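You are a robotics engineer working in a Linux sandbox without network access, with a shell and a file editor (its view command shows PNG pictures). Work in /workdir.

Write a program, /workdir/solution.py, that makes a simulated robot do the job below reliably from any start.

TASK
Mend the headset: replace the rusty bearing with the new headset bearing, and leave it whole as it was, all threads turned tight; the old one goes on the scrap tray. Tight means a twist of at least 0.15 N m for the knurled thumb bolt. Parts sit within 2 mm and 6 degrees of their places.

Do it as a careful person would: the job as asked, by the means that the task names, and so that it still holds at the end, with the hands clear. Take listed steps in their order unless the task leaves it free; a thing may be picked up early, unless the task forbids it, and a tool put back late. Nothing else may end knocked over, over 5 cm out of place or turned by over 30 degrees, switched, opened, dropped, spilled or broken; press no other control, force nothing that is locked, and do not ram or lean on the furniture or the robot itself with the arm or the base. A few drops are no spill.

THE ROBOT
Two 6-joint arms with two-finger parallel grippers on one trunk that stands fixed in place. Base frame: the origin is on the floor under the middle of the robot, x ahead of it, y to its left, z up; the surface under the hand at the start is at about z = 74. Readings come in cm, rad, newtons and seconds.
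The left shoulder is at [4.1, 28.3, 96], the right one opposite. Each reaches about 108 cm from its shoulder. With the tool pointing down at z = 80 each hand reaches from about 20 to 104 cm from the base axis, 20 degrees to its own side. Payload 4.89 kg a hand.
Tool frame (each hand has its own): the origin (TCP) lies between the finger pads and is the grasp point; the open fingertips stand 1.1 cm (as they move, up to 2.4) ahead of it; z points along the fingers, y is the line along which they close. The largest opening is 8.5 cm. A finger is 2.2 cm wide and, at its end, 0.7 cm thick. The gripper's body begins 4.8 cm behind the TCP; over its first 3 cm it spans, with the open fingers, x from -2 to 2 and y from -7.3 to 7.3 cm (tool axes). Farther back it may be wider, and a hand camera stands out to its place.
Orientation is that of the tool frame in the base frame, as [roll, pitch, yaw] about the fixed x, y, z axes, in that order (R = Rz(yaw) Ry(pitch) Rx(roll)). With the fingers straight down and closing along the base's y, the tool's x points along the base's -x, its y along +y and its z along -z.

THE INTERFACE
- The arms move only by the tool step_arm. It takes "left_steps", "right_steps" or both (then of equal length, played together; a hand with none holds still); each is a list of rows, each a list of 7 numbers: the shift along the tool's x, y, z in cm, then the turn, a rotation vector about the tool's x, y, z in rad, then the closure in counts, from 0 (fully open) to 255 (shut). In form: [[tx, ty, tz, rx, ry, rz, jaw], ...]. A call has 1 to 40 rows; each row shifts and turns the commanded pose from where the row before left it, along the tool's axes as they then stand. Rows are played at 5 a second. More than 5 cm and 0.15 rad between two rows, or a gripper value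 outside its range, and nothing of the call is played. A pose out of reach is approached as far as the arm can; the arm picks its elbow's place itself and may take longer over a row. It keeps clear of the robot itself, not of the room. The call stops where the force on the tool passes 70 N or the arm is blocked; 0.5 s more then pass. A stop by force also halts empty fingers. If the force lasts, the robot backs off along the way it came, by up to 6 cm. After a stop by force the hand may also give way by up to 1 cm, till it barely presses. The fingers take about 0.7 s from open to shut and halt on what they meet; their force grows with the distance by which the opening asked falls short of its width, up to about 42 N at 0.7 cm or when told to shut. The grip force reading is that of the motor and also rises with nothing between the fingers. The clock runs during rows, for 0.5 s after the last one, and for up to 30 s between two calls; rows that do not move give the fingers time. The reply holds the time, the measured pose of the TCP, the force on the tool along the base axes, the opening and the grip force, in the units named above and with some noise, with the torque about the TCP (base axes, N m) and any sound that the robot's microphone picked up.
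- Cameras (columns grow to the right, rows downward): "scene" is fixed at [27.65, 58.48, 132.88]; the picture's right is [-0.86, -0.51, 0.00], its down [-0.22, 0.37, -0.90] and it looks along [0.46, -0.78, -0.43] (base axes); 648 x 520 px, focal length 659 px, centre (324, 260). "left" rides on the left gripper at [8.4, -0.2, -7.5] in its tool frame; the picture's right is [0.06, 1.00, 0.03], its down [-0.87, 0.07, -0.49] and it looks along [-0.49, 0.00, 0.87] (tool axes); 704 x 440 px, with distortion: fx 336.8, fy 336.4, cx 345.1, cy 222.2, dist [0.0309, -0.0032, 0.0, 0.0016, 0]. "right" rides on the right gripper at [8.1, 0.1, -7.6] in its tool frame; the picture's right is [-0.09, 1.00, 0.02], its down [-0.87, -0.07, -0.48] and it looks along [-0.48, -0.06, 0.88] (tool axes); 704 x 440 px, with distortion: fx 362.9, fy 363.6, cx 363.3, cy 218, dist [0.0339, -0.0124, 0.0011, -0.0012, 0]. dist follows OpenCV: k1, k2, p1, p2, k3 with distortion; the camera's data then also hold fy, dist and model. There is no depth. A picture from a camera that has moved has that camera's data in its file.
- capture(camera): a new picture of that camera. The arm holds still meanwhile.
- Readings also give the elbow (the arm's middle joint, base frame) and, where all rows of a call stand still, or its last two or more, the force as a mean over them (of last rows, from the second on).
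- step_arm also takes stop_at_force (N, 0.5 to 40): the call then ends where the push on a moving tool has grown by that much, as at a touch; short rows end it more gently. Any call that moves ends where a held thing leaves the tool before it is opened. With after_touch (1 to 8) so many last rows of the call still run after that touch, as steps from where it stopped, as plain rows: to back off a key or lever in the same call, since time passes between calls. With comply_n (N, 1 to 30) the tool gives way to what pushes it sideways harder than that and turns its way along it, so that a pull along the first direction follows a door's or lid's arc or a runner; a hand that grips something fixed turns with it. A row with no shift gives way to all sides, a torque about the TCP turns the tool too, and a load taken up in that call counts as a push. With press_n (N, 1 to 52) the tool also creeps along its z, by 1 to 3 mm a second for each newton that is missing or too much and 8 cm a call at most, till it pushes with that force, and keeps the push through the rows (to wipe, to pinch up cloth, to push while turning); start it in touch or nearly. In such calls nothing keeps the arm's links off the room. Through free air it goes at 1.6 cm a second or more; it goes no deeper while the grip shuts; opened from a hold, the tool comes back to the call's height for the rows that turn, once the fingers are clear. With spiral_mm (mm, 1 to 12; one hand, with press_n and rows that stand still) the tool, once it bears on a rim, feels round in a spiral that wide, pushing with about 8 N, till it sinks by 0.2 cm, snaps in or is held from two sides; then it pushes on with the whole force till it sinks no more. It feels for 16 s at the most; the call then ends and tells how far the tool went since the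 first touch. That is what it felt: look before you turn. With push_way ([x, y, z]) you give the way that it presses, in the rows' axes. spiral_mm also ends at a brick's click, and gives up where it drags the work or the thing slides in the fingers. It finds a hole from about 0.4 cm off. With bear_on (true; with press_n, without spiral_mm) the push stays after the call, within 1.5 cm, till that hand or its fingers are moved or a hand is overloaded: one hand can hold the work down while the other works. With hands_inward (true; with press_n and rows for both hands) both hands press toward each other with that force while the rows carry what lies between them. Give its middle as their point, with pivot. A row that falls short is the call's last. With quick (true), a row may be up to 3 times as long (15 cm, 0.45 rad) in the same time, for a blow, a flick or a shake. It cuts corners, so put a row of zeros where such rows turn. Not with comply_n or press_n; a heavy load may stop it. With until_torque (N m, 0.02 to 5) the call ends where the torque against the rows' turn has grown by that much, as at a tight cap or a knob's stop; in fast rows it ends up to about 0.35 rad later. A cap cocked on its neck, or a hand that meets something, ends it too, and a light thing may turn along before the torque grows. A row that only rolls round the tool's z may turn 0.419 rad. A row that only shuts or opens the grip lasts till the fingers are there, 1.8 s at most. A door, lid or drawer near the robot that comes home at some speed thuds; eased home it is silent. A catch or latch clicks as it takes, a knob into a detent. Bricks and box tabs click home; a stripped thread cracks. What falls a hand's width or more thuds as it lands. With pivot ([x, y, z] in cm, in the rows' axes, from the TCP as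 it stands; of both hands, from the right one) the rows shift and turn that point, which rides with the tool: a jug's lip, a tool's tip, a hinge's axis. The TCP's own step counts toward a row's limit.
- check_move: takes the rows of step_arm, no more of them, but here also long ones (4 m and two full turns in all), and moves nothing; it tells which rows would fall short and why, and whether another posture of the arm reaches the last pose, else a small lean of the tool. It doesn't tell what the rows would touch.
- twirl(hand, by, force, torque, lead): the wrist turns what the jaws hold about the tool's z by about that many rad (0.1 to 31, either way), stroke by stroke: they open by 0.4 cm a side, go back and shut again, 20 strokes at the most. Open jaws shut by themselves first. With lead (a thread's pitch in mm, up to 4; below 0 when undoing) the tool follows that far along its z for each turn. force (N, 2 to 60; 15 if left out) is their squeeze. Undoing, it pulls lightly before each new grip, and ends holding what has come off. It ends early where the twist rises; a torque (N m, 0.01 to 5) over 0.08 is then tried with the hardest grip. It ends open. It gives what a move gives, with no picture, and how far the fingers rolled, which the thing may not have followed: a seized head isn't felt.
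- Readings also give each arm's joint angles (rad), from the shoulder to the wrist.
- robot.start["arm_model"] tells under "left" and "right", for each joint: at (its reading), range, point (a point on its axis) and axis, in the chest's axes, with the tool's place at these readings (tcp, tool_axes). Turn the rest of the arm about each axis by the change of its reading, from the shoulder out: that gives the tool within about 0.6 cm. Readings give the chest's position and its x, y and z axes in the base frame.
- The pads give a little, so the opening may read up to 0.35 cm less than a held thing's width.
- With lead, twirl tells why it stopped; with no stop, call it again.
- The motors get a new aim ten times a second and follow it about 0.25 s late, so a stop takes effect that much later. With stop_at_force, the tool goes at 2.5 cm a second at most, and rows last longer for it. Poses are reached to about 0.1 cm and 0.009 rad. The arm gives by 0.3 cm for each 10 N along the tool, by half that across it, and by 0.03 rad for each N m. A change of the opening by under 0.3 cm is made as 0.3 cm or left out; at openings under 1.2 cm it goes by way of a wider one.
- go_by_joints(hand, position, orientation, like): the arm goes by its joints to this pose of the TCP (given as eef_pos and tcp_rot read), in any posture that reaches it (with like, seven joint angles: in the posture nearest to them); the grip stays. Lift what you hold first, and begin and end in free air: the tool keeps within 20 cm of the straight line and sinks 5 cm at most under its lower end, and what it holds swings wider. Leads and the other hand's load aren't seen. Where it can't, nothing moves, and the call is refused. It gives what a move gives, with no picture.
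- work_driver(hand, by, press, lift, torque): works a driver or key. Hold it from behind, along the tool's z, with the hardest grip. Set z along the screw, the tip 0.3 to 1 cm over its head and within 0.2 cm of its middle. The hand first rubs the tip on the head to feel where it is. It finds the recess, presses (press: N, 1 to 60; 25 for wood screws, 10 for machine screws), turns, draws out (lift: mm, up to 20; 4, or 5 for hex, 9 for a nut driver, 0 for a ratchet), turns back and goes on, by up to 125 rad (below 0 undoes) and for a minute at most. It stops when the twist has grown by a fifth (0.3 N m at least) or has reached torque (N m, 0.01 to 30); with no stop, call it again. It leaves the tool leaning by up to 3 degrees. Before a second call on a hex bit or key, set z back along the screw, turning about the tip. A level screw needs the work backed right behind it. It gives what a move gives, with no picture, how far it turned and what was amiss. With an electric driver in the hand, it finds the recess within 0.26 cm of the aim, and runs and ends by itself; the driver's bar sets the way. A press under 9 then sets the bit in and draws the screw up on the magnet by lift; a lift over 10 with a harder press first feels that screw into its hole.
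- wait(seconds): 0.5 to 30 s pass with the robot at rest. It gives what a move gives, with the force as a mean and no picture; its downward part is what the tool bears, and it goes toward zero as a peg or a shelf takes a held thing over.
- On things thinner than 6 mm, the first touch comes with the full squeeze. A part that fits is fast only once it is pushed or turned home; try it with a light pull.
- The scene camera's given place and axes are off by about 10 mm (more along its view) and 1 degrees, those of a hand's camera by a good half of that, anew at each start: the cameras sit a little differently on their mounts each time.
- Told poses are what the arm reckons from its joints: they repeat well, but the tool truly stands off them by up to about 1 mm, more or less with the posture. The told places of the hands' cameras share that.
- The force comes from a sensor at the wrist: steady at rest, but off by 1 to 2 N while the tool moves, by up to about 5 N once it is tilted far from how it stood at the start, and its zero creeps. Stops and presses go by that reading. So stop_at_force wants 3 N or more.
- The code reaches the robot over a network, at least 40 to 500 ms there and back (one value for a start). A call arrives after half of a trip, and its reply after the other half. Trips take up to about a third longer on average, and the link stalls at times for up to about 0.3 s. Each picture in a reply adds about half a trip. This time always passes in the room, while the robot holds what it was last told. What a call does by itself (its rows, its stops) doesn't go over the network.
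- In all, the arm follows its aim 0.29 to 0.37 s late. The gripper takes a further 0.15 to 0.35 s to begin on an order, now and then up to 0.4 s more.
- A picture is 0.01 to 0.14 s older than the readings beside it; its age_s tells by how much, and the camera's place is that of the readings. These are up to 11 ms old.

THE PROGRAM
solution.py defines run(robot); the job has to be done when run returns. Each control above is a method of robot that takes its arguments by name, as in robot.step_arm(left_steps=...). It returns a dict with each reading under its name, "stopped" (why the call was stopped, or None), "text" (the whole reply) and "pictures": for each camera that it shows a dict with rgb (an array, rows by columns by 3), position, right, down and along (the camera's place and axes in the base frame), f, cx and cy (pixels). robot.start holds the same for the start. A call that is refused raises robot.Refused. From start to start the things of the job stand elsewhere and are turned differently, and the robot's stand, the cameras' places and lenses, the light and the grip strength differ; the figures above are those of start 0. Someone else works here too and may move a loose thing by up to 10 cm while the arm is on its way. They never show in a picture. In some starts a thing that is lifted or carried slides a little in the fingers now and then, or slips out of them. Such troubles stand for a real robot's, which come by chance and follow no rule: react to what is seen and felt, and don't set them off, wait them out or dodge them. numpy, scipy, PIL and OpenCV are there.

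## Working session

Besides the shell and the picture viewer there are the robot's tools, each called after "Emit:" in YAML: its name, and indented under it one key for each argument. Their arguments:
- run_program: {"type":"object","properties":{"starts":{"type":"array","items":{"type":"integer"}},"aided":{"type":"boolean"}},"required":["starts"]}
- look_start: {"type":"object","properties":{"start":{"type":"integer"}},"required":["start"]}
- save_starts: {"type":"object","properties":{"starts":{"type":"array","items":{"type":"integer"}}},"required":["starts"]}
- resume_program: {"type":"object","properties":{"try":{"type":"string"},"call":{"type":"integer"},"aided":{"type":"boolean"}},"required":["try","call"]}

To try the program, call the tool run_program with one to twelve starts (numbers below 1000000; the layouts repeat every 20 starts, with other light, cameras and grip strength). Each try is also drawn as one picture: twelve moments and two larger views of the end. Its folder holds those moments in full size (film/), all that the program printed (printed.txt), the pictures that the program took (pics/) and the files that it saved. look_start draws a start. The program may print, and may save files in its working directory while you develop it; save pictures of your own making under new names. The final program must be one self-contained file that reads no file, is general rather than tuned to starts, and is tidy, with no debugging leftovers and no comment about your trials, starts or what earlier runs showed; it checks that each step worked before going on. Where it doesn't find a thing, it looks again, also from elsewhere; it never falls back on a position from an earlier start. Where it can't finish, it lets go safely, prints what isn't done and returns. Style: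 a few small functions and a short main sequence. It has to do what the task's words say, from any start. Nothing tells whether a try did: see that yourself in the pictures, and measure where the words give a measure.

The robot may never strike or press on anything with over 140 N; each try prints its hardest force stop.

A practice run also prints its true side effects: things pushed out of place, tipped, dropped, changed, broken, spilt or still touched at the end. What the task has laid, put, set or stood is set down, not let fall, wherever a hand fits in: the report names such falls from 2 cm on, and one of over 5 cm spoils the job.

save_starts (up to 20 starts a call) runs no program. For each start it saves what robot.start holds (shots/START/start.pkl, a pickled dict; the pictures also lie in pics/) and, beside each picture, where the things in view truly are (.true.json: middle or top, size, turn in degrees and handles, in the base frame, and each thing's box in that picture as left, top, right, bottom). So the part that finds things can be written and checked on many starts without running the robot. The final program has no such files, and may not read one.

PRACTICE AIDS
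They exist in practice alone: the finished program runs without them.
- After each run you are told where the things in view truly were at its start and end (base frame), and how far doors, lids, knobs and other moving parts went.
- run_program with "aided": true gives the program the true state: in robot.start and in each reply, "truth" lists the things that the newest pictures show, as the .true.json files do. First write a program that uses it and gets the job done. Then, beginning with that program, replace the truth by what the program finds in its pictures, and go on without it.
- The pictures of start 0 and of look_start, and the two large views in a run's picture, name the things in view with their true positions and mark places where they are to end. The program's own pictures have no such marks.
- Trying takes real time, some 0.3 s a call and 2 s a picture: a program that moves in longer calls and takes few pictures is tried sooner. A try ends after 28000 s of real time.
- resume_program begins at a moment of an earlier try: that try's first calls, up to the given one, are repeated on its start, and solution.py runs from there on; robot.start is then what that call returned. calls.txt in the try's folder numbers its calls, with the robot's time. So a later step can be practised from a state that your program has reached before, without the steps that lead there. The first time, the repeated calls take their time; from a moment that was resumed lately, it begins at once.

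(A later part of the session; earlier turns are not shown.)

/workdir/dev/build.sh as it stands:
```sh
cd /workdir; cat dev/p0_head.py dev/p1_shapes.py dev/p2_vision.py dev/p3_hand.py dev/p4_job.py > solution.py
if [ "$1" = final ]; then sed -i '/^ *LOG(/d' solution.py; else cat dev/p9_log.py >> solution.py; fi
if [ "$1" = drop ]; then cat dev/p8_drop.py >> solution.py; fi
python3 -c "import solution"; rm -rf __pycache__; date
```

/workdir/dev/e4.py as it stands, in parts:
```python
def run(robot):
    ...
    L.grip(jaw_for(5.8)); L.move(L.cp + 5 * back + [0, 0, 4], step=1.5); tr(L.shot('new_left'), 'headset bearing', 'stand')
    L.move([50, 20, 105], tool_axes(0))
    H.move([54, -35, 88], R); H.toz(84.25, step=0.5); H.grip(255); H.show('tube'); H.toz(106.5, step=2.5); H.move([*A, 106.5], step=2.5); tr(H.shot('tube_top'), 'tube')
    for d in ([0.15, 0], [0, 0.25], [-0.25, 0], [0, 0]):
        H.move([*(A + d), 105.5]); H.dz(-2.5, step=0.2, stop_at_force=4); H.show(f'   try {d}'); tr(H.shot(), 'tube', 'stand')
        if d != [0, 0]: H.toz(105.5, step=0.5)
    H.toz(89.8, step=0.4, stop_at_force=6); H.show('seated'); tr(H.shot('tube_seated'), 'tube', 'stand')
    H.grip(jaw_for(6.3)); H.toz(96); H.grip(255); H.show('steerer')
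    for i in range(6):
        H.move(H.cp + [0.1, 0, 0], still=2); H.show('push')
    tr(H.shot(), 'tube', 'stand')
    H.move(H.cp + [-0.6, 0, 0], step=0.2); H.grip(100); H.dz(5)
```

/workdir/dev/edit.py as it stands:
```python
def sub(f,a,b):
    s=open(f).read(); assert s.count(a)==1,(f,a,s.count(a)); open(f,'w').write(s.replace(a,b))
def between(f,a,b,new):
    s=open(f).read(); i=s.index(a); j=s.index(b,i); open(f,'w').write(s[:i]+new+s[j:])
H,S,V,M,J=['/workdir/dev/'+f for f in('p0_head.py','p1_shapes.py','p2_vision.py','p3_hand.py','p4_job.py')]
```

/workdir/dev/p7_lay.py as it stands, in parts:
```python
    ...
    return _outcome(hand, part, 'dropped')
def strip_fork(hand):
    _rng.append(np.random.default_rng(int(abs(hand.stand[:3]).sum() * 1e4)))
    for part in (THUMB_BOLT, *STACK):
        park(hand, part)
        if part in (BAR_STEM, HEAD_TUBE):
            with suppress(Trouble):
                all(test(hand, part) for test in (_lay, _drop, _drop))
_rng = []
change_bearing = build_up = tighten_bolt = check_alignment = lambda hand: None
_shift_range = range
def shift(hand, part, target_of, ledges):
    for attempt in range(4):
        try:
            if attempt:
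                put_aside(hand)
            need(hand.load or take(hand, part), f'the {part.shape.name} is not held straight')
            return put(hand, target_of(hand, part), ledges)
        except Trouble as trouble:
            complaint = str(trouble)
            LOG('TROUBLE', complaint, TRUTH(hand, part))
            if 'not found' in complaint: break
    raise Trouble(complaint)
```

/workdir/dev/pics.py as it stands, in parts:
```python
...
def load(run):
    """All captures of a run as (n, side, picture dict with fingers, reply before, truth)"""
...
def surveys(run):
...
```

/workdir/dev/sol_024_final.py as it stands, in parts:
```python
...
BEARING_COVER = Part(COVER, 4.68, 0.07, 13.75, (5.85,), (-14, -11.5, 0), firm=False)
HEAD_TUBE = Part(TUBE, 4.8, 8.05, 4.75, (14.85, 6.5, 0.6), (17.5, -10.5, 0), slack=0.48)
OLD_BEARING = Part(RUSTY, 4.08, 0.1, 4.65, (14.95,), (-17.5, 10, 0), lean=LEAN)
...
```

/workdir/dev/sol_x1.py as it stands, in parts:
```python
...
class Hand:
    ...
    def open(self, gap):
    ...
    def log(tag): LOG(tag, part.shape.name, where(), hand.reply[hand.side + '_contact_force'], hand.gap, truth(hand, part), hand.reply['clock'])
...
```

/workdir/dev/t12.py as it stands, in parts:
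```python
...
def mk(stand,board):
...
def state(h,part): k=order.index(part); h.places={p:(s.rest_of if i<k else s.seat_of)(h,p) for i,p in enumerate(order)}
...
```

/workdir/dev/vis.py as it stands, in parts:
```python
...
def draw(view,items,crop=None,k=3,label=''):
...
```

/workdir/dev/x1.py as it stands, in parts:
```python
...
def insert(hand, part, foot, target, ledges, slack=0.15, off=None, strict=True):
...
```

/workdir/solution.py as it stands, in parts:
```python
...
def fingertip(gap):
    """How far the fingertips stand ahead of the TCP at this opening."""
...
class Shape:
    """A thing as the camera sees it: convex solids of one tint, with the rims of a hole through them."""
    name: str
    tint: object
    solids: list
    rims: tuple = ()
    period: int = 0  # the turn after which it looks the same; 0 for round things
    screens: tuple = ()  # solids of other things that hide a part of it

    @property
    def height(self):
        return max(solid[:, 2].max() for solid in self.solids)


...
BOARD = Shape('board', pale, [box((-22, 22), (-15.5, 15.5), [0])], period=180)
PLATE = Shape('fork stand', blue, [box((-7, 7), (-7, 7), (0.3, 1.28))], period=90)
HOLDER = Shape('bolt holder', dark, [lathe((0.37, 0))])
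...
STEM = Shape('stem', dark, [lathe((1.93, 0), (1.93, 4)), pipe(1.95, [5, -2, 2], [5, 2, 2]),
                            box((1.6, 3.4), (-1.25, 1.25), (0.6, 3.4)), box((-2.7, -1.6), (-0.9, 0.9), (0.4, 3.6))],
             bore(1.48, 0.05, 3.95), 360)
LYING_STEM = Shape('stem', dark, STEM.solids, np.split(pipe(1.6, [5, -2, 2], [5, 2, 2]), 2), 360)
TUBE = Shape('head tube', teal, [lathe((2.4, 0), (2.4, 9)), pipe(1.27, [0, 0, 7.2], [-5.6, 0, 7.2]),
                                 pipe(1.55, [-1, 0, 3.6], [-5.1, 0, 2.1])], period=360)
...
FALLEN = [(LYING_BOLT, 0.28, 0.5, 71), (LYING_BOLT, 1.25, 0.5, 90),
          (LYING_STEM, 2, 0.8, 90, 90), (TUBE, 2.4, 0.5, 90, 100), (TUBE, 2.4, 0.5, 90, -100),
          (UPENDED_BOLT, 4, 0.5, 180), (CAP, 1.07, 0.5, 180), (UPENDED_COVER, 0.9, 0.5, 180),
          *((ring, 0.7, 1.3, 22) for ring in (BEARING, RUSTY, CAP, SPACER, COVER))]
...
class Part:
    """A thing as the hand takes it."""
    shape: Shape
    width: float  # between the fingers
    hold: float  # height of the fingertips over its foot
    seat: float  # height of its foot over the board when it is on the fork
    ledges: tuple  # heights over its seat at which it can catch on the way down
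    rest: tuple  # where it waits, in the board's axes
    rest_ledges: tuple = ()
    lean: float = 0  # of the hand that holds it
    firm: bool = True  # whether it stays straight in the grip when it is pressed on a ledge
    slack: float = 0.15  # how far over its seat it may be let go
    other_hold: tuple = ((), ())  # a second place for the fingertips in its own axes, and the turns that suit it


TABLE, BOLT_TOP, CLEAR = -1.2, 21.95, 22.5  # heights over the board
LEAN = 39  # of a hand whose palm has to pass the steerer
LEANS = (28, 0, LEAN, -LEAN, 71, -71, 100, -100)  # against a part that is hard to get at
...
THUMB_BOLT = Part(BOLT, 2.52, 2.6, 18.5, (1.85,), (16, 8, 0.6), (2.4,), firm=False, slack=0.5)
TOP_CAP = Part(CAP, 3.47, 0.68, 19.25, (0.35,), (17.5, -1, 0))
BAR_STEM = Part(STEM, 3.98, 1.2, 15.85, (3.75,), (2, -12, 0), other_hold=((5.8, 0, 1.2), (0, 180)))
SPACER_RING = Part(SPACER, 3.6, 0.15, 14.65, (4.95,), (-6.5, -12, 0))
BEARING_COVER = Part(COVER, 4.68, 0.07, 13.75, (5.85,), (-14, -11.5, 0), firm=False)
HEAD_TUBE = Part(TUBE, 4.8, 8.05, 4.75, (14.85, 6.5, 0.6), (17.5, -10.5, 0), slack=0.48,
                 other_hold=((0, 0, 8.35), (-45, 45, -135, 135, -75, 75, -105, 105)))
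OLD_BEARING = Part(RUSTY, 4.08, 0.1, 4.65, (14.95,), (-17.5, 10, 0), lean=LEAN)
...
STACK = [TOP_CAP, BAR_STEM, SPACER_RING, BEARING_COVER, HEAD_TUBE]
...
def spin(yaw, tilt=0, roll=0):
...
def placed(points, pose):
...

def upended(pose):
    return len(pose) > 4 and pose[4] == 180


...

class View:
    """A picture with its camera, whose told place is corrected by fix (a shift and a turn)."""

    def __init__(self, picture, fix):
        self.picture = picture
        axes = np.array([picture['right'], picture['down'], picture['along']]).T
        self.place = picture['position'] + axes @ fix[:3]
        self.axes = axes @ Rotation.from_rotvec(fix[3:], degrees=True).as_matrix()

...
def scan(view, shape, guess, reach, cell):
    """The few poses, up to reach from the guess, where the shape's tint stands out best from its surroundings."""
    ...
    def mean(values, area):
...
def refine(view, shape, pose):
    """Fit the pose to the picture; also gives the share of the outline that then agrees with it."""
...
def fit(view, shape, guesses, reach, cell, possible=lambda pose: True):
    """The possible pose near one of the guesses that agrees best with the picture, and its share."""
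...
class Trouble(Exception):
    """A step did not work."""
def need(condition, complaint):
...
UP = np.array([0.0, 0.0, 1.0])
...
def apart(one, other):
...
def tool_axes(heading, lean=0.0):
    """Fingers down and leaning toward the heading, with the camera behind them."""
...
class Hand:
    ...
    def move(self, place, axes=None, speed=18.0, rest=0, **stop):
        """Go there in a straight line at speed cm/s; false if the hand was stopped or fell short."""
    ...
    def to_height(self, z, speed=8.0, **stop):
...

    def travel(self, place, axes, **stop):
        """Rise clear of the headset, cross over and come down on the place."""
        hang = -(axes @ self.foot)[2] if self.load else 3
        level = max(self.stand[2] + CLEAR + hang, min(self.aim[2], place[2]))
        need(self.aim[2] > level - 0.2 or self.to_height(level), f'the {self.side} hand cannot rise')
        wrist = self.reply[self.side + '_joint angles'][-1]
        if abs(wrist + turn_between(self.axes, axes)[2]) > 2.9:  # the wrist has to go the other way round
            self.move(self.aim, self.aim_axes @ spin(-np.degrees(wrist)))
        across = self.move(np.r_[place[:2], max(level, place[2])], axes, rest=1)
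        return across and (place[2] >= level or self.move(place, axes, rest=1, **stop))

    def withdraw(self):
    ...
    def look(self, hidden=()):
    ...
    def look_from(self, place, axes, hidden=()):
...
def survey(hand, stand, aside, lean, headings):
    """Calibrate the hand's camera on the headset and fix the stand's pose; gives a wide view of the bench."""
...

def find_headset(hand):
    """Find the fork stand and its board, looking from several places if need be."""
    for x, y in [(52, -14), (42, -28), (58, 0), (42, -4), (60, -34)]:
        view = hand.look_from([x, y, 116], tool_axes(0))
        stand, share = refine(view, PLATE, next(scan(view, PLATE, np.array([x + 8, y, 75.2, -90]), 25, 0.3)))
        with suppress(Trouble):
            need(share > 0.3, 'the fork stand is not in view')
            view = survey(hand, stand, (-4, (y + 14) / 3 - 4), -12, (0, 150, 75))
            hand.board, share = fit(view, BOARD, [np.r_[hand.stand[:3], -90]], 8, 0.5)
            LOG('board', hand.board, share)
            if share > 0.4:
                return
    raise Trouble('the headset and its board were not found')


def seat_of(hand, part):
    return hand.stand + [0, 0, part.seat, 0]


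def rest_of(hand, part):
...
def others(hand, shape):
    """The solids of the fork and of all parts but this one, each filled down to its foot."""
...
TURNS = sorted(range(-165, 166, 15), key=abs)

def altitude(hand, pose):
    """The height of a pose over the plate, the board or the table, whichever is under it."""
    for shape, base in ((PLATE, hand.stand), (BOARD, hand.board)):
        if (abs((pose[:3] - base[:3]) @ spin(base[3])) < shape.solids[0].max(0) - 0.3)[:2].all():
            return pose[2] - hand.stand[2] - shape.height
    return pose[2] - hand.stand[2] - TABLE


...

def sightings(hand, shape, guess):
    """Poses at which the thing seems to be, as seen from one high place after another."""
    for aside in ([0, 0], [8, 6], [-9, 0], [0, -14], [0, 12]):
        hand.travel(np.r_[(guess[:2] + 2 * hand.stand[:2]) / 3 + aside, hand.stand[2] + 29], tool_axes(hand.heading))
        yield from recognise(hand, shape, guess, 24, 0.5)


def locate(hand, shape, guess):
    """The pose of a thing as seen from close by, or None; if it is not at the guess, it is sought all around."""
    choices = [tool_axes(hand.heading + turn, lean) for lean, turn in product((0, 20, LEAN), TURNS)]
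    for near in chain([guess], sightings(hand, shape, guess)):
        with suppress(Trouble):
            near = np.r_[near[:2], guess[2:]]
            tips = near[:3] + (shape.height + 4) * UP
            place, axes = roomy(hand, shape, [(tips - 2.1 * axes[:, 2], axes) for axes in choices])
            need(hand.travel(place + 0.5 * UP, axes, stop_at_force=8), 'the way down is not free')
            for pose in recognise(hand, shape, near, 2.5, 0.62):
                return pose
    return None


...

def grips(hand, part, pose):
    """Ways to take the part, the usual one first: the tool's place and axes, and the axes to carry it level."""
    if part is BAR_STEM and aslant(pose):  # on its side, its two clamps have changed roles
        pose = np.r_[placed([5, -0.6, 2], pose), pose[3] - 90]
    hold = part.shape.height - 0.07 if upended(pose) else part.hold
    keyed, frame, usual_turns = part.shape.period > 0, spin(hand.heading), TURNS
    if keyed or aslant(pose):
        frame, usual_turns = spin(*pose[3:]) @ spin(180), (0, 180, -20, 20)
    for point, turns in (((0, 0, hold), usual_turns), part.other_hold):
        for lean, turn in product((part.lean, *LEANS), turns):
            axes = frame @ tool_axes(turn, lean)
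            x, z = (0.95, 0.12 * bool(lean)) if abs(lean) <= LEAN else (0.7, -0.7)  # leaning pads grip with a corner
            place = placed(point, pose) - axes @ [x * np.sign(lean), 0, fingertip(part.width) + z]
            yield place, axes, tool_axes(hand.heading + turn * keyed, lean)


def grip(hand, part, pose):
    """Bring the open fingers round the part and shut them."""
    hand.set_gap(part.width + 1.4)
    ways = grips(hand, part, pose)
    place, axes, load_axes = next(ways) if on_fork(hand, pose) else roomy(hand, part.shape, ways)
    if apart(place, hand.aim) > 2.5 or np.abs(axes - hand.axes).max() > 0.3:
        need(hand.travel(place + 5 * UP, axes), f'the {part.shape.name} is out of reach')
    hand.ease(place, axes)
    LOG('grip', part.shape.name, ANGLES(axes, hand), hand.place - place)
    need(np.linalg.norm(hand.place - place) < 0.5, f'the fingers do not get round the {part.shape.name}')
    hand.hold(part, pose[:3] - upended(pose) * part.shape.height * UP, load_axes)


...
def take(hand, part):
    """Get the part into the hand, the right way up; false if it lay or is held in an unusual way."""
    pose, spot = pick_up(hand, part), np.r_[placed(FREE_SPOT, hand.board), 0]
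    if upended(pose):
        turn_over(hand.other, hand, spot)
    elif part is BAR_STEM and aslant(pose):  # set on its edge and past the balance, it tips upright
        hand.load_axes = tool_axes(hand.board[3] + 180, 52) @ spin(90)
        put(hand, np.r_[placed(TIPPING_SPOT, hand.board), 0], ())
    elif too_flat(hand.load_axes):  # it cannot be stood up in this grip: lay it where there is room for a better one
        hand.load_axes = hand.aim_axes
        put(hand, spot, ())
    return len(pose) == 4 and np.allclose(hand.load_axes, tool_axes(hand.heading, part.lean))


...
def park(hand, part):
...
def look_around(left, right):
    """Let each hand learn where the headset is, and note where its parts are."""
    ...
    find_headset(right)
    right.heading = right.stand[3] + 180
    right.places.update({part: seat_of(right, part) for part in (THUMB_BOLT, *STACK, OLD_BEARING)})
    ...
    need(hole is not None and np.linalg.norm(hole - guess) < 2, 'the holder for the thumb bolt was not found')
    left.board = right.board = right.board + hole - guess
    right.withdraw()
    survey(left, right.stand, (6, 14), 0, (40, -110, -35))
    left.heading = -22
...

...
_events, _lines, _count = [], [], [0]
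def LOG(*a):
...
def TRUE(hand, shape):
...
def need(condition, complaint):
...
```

```bash
cd /workdir/dev; python3 - <<'E'
from edit import *
import re
for f in (S,V,J):
    s=open(f).read(); open(f,'w').write(re.sub(r'\bperiod\b','sweep',s))
sub(S,"# the turn after which it looks the same; 0 for round things","# the range of turns in which it is sought; 0 for round things")
sub(S,"[0])], sweep=180)\nPLATE","[0])], sweep=70)\nPLATE")
sub(S,"(LYING_STEM, 2, 0.8, 90, 90), (TUBE, 2.4, 0.5, 90, 100), (TUBE, 2.4, 0.5, 90, -100),","(LYING_STEM, 2, 0.8, 90, 90), (STEM, 0.4, 1.3, -12), (STEM, 0.3, 1.3, 14),")
sub(S,"""    other_hold: tuple = ((), ())  # a second place for the fingertips in its own axes, and the turns that suit it
""","")
sub(S,"(3.75,), (2, -12, 0), other_hold=((5.8, 0, 1.2), (0, 180)))","(3.75,), (15, -1, 0))")
sub(S,"(0.35,), (17.5, -1, 0))","(0.35,), (2, -12, 0))")
sub(S,"slack=0.48,\n                 other_hold=((0, 0, 8.35), (-45, 45, -135, 135, -75, 75, -105, 105)))","slack=0.48)")
between(V,"def upended(","class View",'''def tilt_of(pose):
    return abs(pose[4]) if len(pose) > 4 else 0


def upended(pose):
    return tilt_of(pose) == 180


def aslant(pose):
    return 0 < tilt_of(pose) < 180


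''')
sub(V,"[[0, 1, 3] if shape.sweep else [0, 1, 2, 3, 4] if aslant(pose) else [0, 1]]","[[0, 1, 2, 3, 4] if 0 < tilt_of(pose) < 60 else [0, 1, 3] if shape.sweep else [0, 1]]")
between(J,"def grips(","def grip(",'''def grips(hand, part, pose):
    """Ways to take the part, the usual one first: the tool's place and axes, and the axes to carry it level."""
    if part is BAR_STEM and tilt_of(pose) == 90:  # on its side, its two clamps have changed roles
        pose = np.r_[placed([5, -0.6, 2], pose), pose[3] - 90]
    hold = part.shape.height - 0.07 if upended(pose) else part.hold
    keyed, frame, turns = part.shape.sweep > 0, spin(hand.heading), TURNS
    if keyed or aslant(pose):
        frame, turns = spin(*pose[3:]) @ spin(180), (0, 180, -20, 20)
    holds = product([0], (part.lean, *LEANS), turns)
    by_nose = product([5.8], LEANS, (0, 180)) if part is BAR_STEM else ()
    for ahead, lean, turn in chain(holds, by_nose):
        axes = frame @ tool_axes(turn, lean)
        x, z = (0.95, 0.12 * bool(lean)) if abs(lean) <= LEAN else (0.7, -0.7)  # leaning pads grip with a corner
        place = placed([ahead, 0, hold], pose) - axes @ [x * np.sign(lean), 0, fingertip(part.width) + z]
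        yield place, axes, tool_axes(hand.heading + turn * keyed, lean)


''')
sub(J,"elif part is BAR_STEM and aslant(pose):","elif part is BAR_STEM and tilt_of(pose) == 90:")
between(J,"def altitude(","def sightings(",'''def altitude(hand, shape, pose):
    """The height of a thing's foot over the plate, the board or the table, whichever is under its middle."""
    middle = placed(np.vstack(shape.solids).mean(0), pose)
    for ground, base in ((PLATE, hand.stand), (BOARD, hand.board)):
        if (abs((middle - base[:3]) @ spin(base[3])) < ground.solids[0].max(0))[:2].all():
            return pose[2] - hand.stand[2] - ground.height
    return pose[2] - hand.stand[2] - TABLE


def recognise(hand, shape, guess, reach, enough):
    """Poses that fit a new picture, the likeliest first: as guessed, or anyhow on the table, board or plate."""
    view, cell = hand.look(others(hand, shape)), 0.1 + reach / 500
    fits = [(*fit(view, shape, [guess], reach, cell), 0)]
    for look, lift, play, *tilt in [(shape, 0, 0.5), *FALLEN]:
        doubt = play / 5  # the more play, the easier a fit by chance
        if look.name == shape.name and fits[0][1] < 0.95 - doubt:
            guesses = [np.r_[guess[:2], hand.stand[2] + z + lift, guess[3], tilt] for z in (TABLE, 0, PLATE.height)]
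            pose, share = fit(view, look, guesses, reach + 3.5, cell,
                              lambda found: abs(altitude(hand, look, found) - lift) < play)
            fits.append((pose, share, doubt))
    LOG('see', reach, shape.name, *(np.r_[pose, share] for pose, share, _ in fits), TRUE(hand, shape))
    return [pose for pose, share, _ in sorted(fits, key=lambda found: found[2] - found[1]) if share > enough]


''')
sub(J,"[0, -14], [0, 12]):","[0, -14], [0, 12], [4, -28]):")
sub(J,"hand.travel(place + 0.5 * UP, axes, stop_at_force=8)","hand.travel(place + 0.5 * UP, axes)")
sub(M,"def travel(self, place, axes, **stop):","def travel(self, place, axes):")
sub(M,"self.move(place, axes, rest=1, **stop))","self.move(place, axes, rest=1, stop_at_force=8))")
sub(M,"""        need(self.aim[2] > level - 0.2 or self.to_height(level), f'the {self.side} hand cannot rise')
""","""        if self.aim[2] < level - 0.2:
            self.to_height(level)
        need(self.place[2] > level - 2.5, f'the {self.side} hand cannot rise')
""")
sub(M,"> 2.9:","> 3.5:")
between(J,"def find_headset(","def seat_of(",'''def find_board(hand, view):
    """Find the board in a wide view, and fix its place by a close look at the hole of the bolt holder."""
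    hand.board, share = fit(view, BOARD, [hand.stand], 8, 0.5)
    LOG('board', hand.board, share)
    need(share > 0.4, 'the board is not in view')
    guess = rest_of(hand, THUMB_BOLT) + [0, 0, *THUMB_BOLT.rest_ledges, 0]
    hole = locate(hand, HOLDER, guess)
    hand.withdraw()
    need(hole is not None and np.linalg.norm(hole - guess) < 2, 'the bolt holder is not on the board')
    hand.board += hole - guess


def find_headset(hand):
    """Find the fork stand and its board, looking from several places if need be."""
    for x, y in [(52, -14), (42, -28), (58, 0), (42, -4), (60, -34)]:
        view = hand.look_from([x, y, 116], tool_axes(0))
        stand, share = refine(view, PLATE, next(scan(view, PLATE, np.array([x + 8, y, 75.2, -90]), 25, 0.3)))
        with suppress(Trouble):
            need(share > 0.3, 'the fork stand is not in view')
            view = survey(hand, stand, (-4, (y + 14) / 3 - 4), -12, (0, 150, 75))
            hand.heading = hand.stand[3] + 180
            hand.places.update({part: seat_of(hand, part) for part in (THUMB_BOLT, *STACK, OLD_BEARING)})
            return find_board(hand, view)
    raise Trouble('the headset and its board were not found')


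''')
between(J,"    right.heading = right.stand[3] + 180","    survey(left,","    left.board = right.board\n")
E
bash build.sh
cat > t21.py <<'E'
import sys,glob,re; sys.path.insert(0,'/workdir'); sys.dont_write_bytecode=True
import solution as s, numpy as np, time, dataclasses
from pics import load,surveys
from multiprocessing import Pool
v=lambda l:[np.array([float(x) for x in m.split()]) for m in re.findall(r'(?<!T)\[(.*?)\]',l)]
def one(d):
    run=d.split('/')[-1]
    try:
        L=open(d+'/log.txt').read().split('\n'); B=v([l for l in L if re.match(r'\d+ board',l)][-1])[0]; fix,stand=surveys(run)[0]
    except Exception: return None
    p=[p for n,_,p,_,_ in load(run)][1]; bal=[v(l)[0] for l in L if ' balance ' in l]; view=s.View({**p,'rgb':p['rgb']*(bal[0] if bal else 1.)},fix); o=[]
    for tint in(s.pale,s.gold):
        b,sh=s.fit(view,dataclasses.replace(s.BOARD,tint=tint),[stand],8,.5); o+=[s.apart(b,B),b[3]-B[3],sh]
    return run,np.array(o)
R=[r for r in Pool(2).map(one,sorted(glob.glob('/workdir/runs/0[12]*'))) if r]
for r,o in R:
    if o[0]>.3 or abs(o[1])>.5 or o[2]<.62: print(r,o)
A=np.array([o for _,o in R]); print(len(A),(A[:,0]>.5).sum(),(A[:,3]>.5).sum())
E
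OMP_NUM_THREADS=1 python3 t21.py
cat > t22.py <<'E'
import sys,glob,re; sys.path.insert(0,'/workdir'); sys.dont_write_bytecode=True
import solution as s, numpy as np, time, cv2
from pics import load,surveys,draw
from t12 import mk,state
from multiprocessing import Pool
v=lambda l:[np.array([float(x) for x in m.split()]) for m in re.findall(r'(?<!T)\[(.*?)\]',l)]
def one(a):
    run,n,guess,reach=a; L=open(f'/workdir/runs/{run}/log.txt').read().split('\n'); fix,stand=surveys(run)[0]
    h=mk(stand,v([l for l in L if re.match(r'\d+ board',l)][-1])[0]); state(h,s.BAR_STEM); s._events.append((0,0,0,{})); p={n:p for n,_,p,_,_ in load(run)}[n]
    h.look=lambda hid: s.View({**p,'hidden':p['hidden']+list(hid)},fix); t=time.time()
    r=s.recognise(h,s.STEM,np.r_[guess,stand[2:]],reach,.3); print(run,n,re.sub(' +',' ',s._lines[-1]),round(time.time()-t),flush=True)
    return draw(s.View(p,fix),[(s.STEM,r[0])],crop=260,k=2)
ims=Pool(2).map(one,[('028_start164',184,(45,-8),2.5),('028_start164',191,(45,-8),2.5),('028_start164',212,(45,-7),2.5),('028_start190',212,(64.7,-2.5),2.5),('028_start190',222,(64.7,-2.5),2.5),('028_start190',225,(60,-12),24)])
cv2.imwrite('../tmp/a.png',np.vstack([np.hstack(ims[:3]),np.hstack(ims[3:])]))
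E
OMP_NUM_THREADS=1 python3 t22.py
```

```text
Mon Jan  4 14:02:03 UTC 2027
010_start81 [ 0.01  0.    0.55 11.24  3.06  0.42]
021_start139 [10.51  2.55  0.35 10.62  4.92  0.28]
021_start145 [ 16.51 -22.05   0.07   9.38 -31.43   0.03]
028_start191 [ 9.2  90.04  0.57  8.06 84.35  0.05]
88 3 75
028_start164 184 0 see 2.50 stem [ 44.66 -9.46 75.71 -288.76 0.28] [ 44.92 -6.82 76.99 -90.02 0.75] [ 42.18 -12.14 78.99 -5.63 90. 90. 0.33] [ 44.67 -7.23 77.29 -97.54 -4.15 0.55] [ 44.94 -6.79 76.96 -89.94 0.32 0.76]  21
028_start164 191 0 see 2.50 stem [ 45.07 -6.49 75.71 -88.52 0.54] [ 44.88 -6.83 76.99 -90.54 0.79] [ 42.82 -11.8 78.99 -0.62 90. 90. 0.55] [ 44.89 -6.8 76.96 -90.5 0.27 0.78] [ 44.9 -6.79 76.95 -90.46 0.42 0.8 ]  21
028_start190 212 0 see 2.50 stem [ 64.75 -2.79 75.36 -115.68 0.33] [62.67 -6.98 75.36 65.7 0.52] [ 66.55 -3.1 77.36 -202.98 90. 90. 0.46] [ 65.16 -2.68 76.25 -108.92 -4.85 0.54] [63.62 -7.65 76.9 78.34 16.45 0.6 ]  21
028_start164 212 0 see 2.50 stem [ 44.67 -5.84 75.71 -28.25 0.25] [ 44.45 -6.83 76.99 -85.94 0.35] [ 46.28 -5.27 78.99 -139.67 90. 90. 0.31] [ 47.75 -6.69 77.25 -181.88 -17.16 0.39] [ 44.09 -6.35 78.06 -83.84 9.72 0.43]  21
028_start190 222 0 see 2.50 stem [ 64.82 -2.09 75.36 -98.04 0.44] [ 64.82 -2.09 75.36 -98.04 0.44] [68.36 -7.54 78.64 71.58 90. 90. 0.32] [ 64.76 -2.68 75.43 -101.38 -10.29 0.71] [ 68.48 -6.18 77.64 -204.67 3.85 0.47]  21
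028_start190 225 0 see 24 stem [62.86 -6.95 75.36 67.58 0.78] [62.86 -6.95 75.36 67.58 0.78] [ 66.6 -3.07 77.36 -201.87 90. 90. 0.73]  24
```

View /workdir/tmp/a.png

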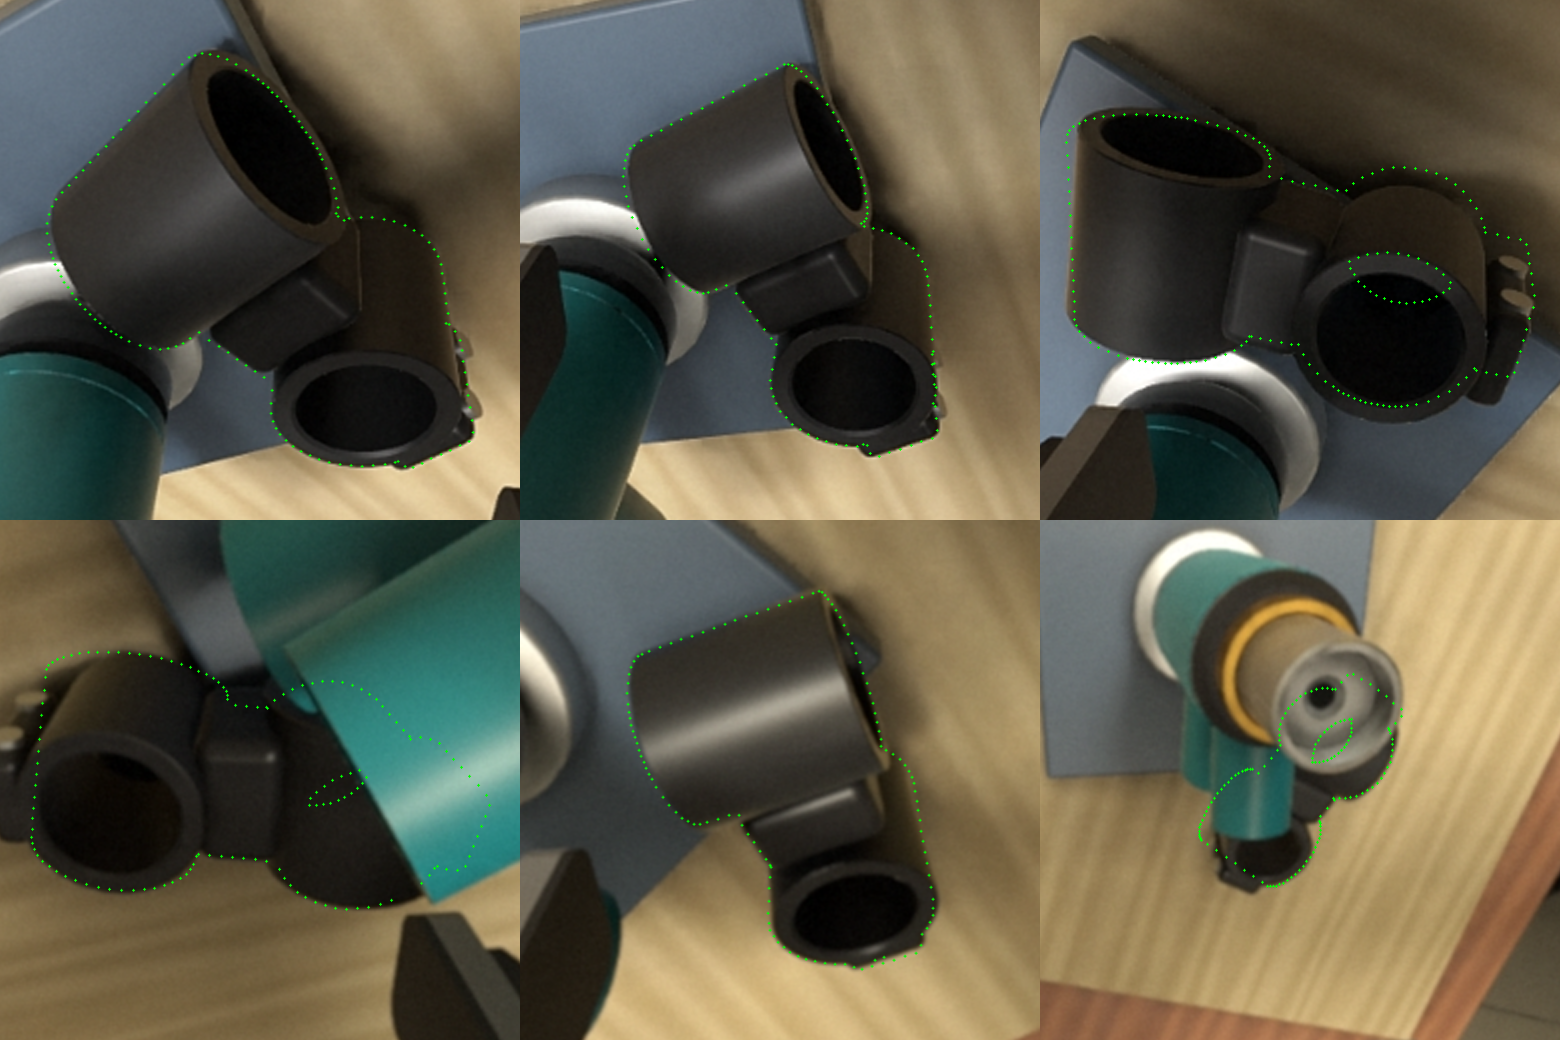

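```bash
cd /workdir/dev; grep -h "survey\| board" ../runs/021_start139/log.txt ../runs/021_start145/log.txt | cut -c1-120; python3 - <<'E'
from edit import *
sub(J,"< 0.95 - doubt","< 0.98 - doubt")
sub('t21.py',"p=[p for n,_,p,_,_ in load(run)][1]","k=int([l for l in L if ' survey ' in l][0].split()[0]); p=[p for n,_,p,_,_ in load(run) if n<k][-4]")
sub('t21.py',"runs/0[12]*","runs/021*")
between('p7_lay.py',"def strip_fork","_rng = []",'''def strip_fork(hand):
    _rng.append(np.random.default_rng(int(abs(hand.stand[:3]).sum() * 1e4)))
    for part in (THUMB_BOLT, *STACK):
        park(hand, part)
        if part is BAR_STEM:
            with suppress(Trouble):
                all(test(hand, part) for test in (_drop, _drop, _drop))
    with suppress(Trouble):
        all(test(hand, THUMB_BOLT) for test in (_drop, _drop))
''')
sub('p7_lay.py',"range(4)","range(6)")
E
bash build.sh; OMP_NUM_THREADS=1 python3 t21.py;  cat p7_lay.py >> ../solution.py; cd ..; python3 -B -c "import solution"
```

```text
30 survey [ 0.18 -0.58 -0.33 -0.55 -0.47 -0.18] [ 50.7  -21.73  74.21 -86.81] 0.77
30 board [ 47.87 -23.6   74.21 -99.83] 1.00
49 survey [ 0.   -0.35  0.21  0.59  0.33 -0.15] [ 50.7  -21.82  74.29 -86.96] 0.75
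30 survey [-0.15 -0.96  0.79  0.03  0.05  0.57] [ 57.04  -7.45  75.77 -78.69] 0.76
30 board [ 55.34  -8.91  75.77 -93.83] 0.97
49 survey [-0.1   0.26 -0.06 -0.64 -0.52  0.23] [ 56.99  -7.51  75.69 -78.92] 0.71
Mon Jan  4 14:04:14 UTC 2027
12 0 9
```

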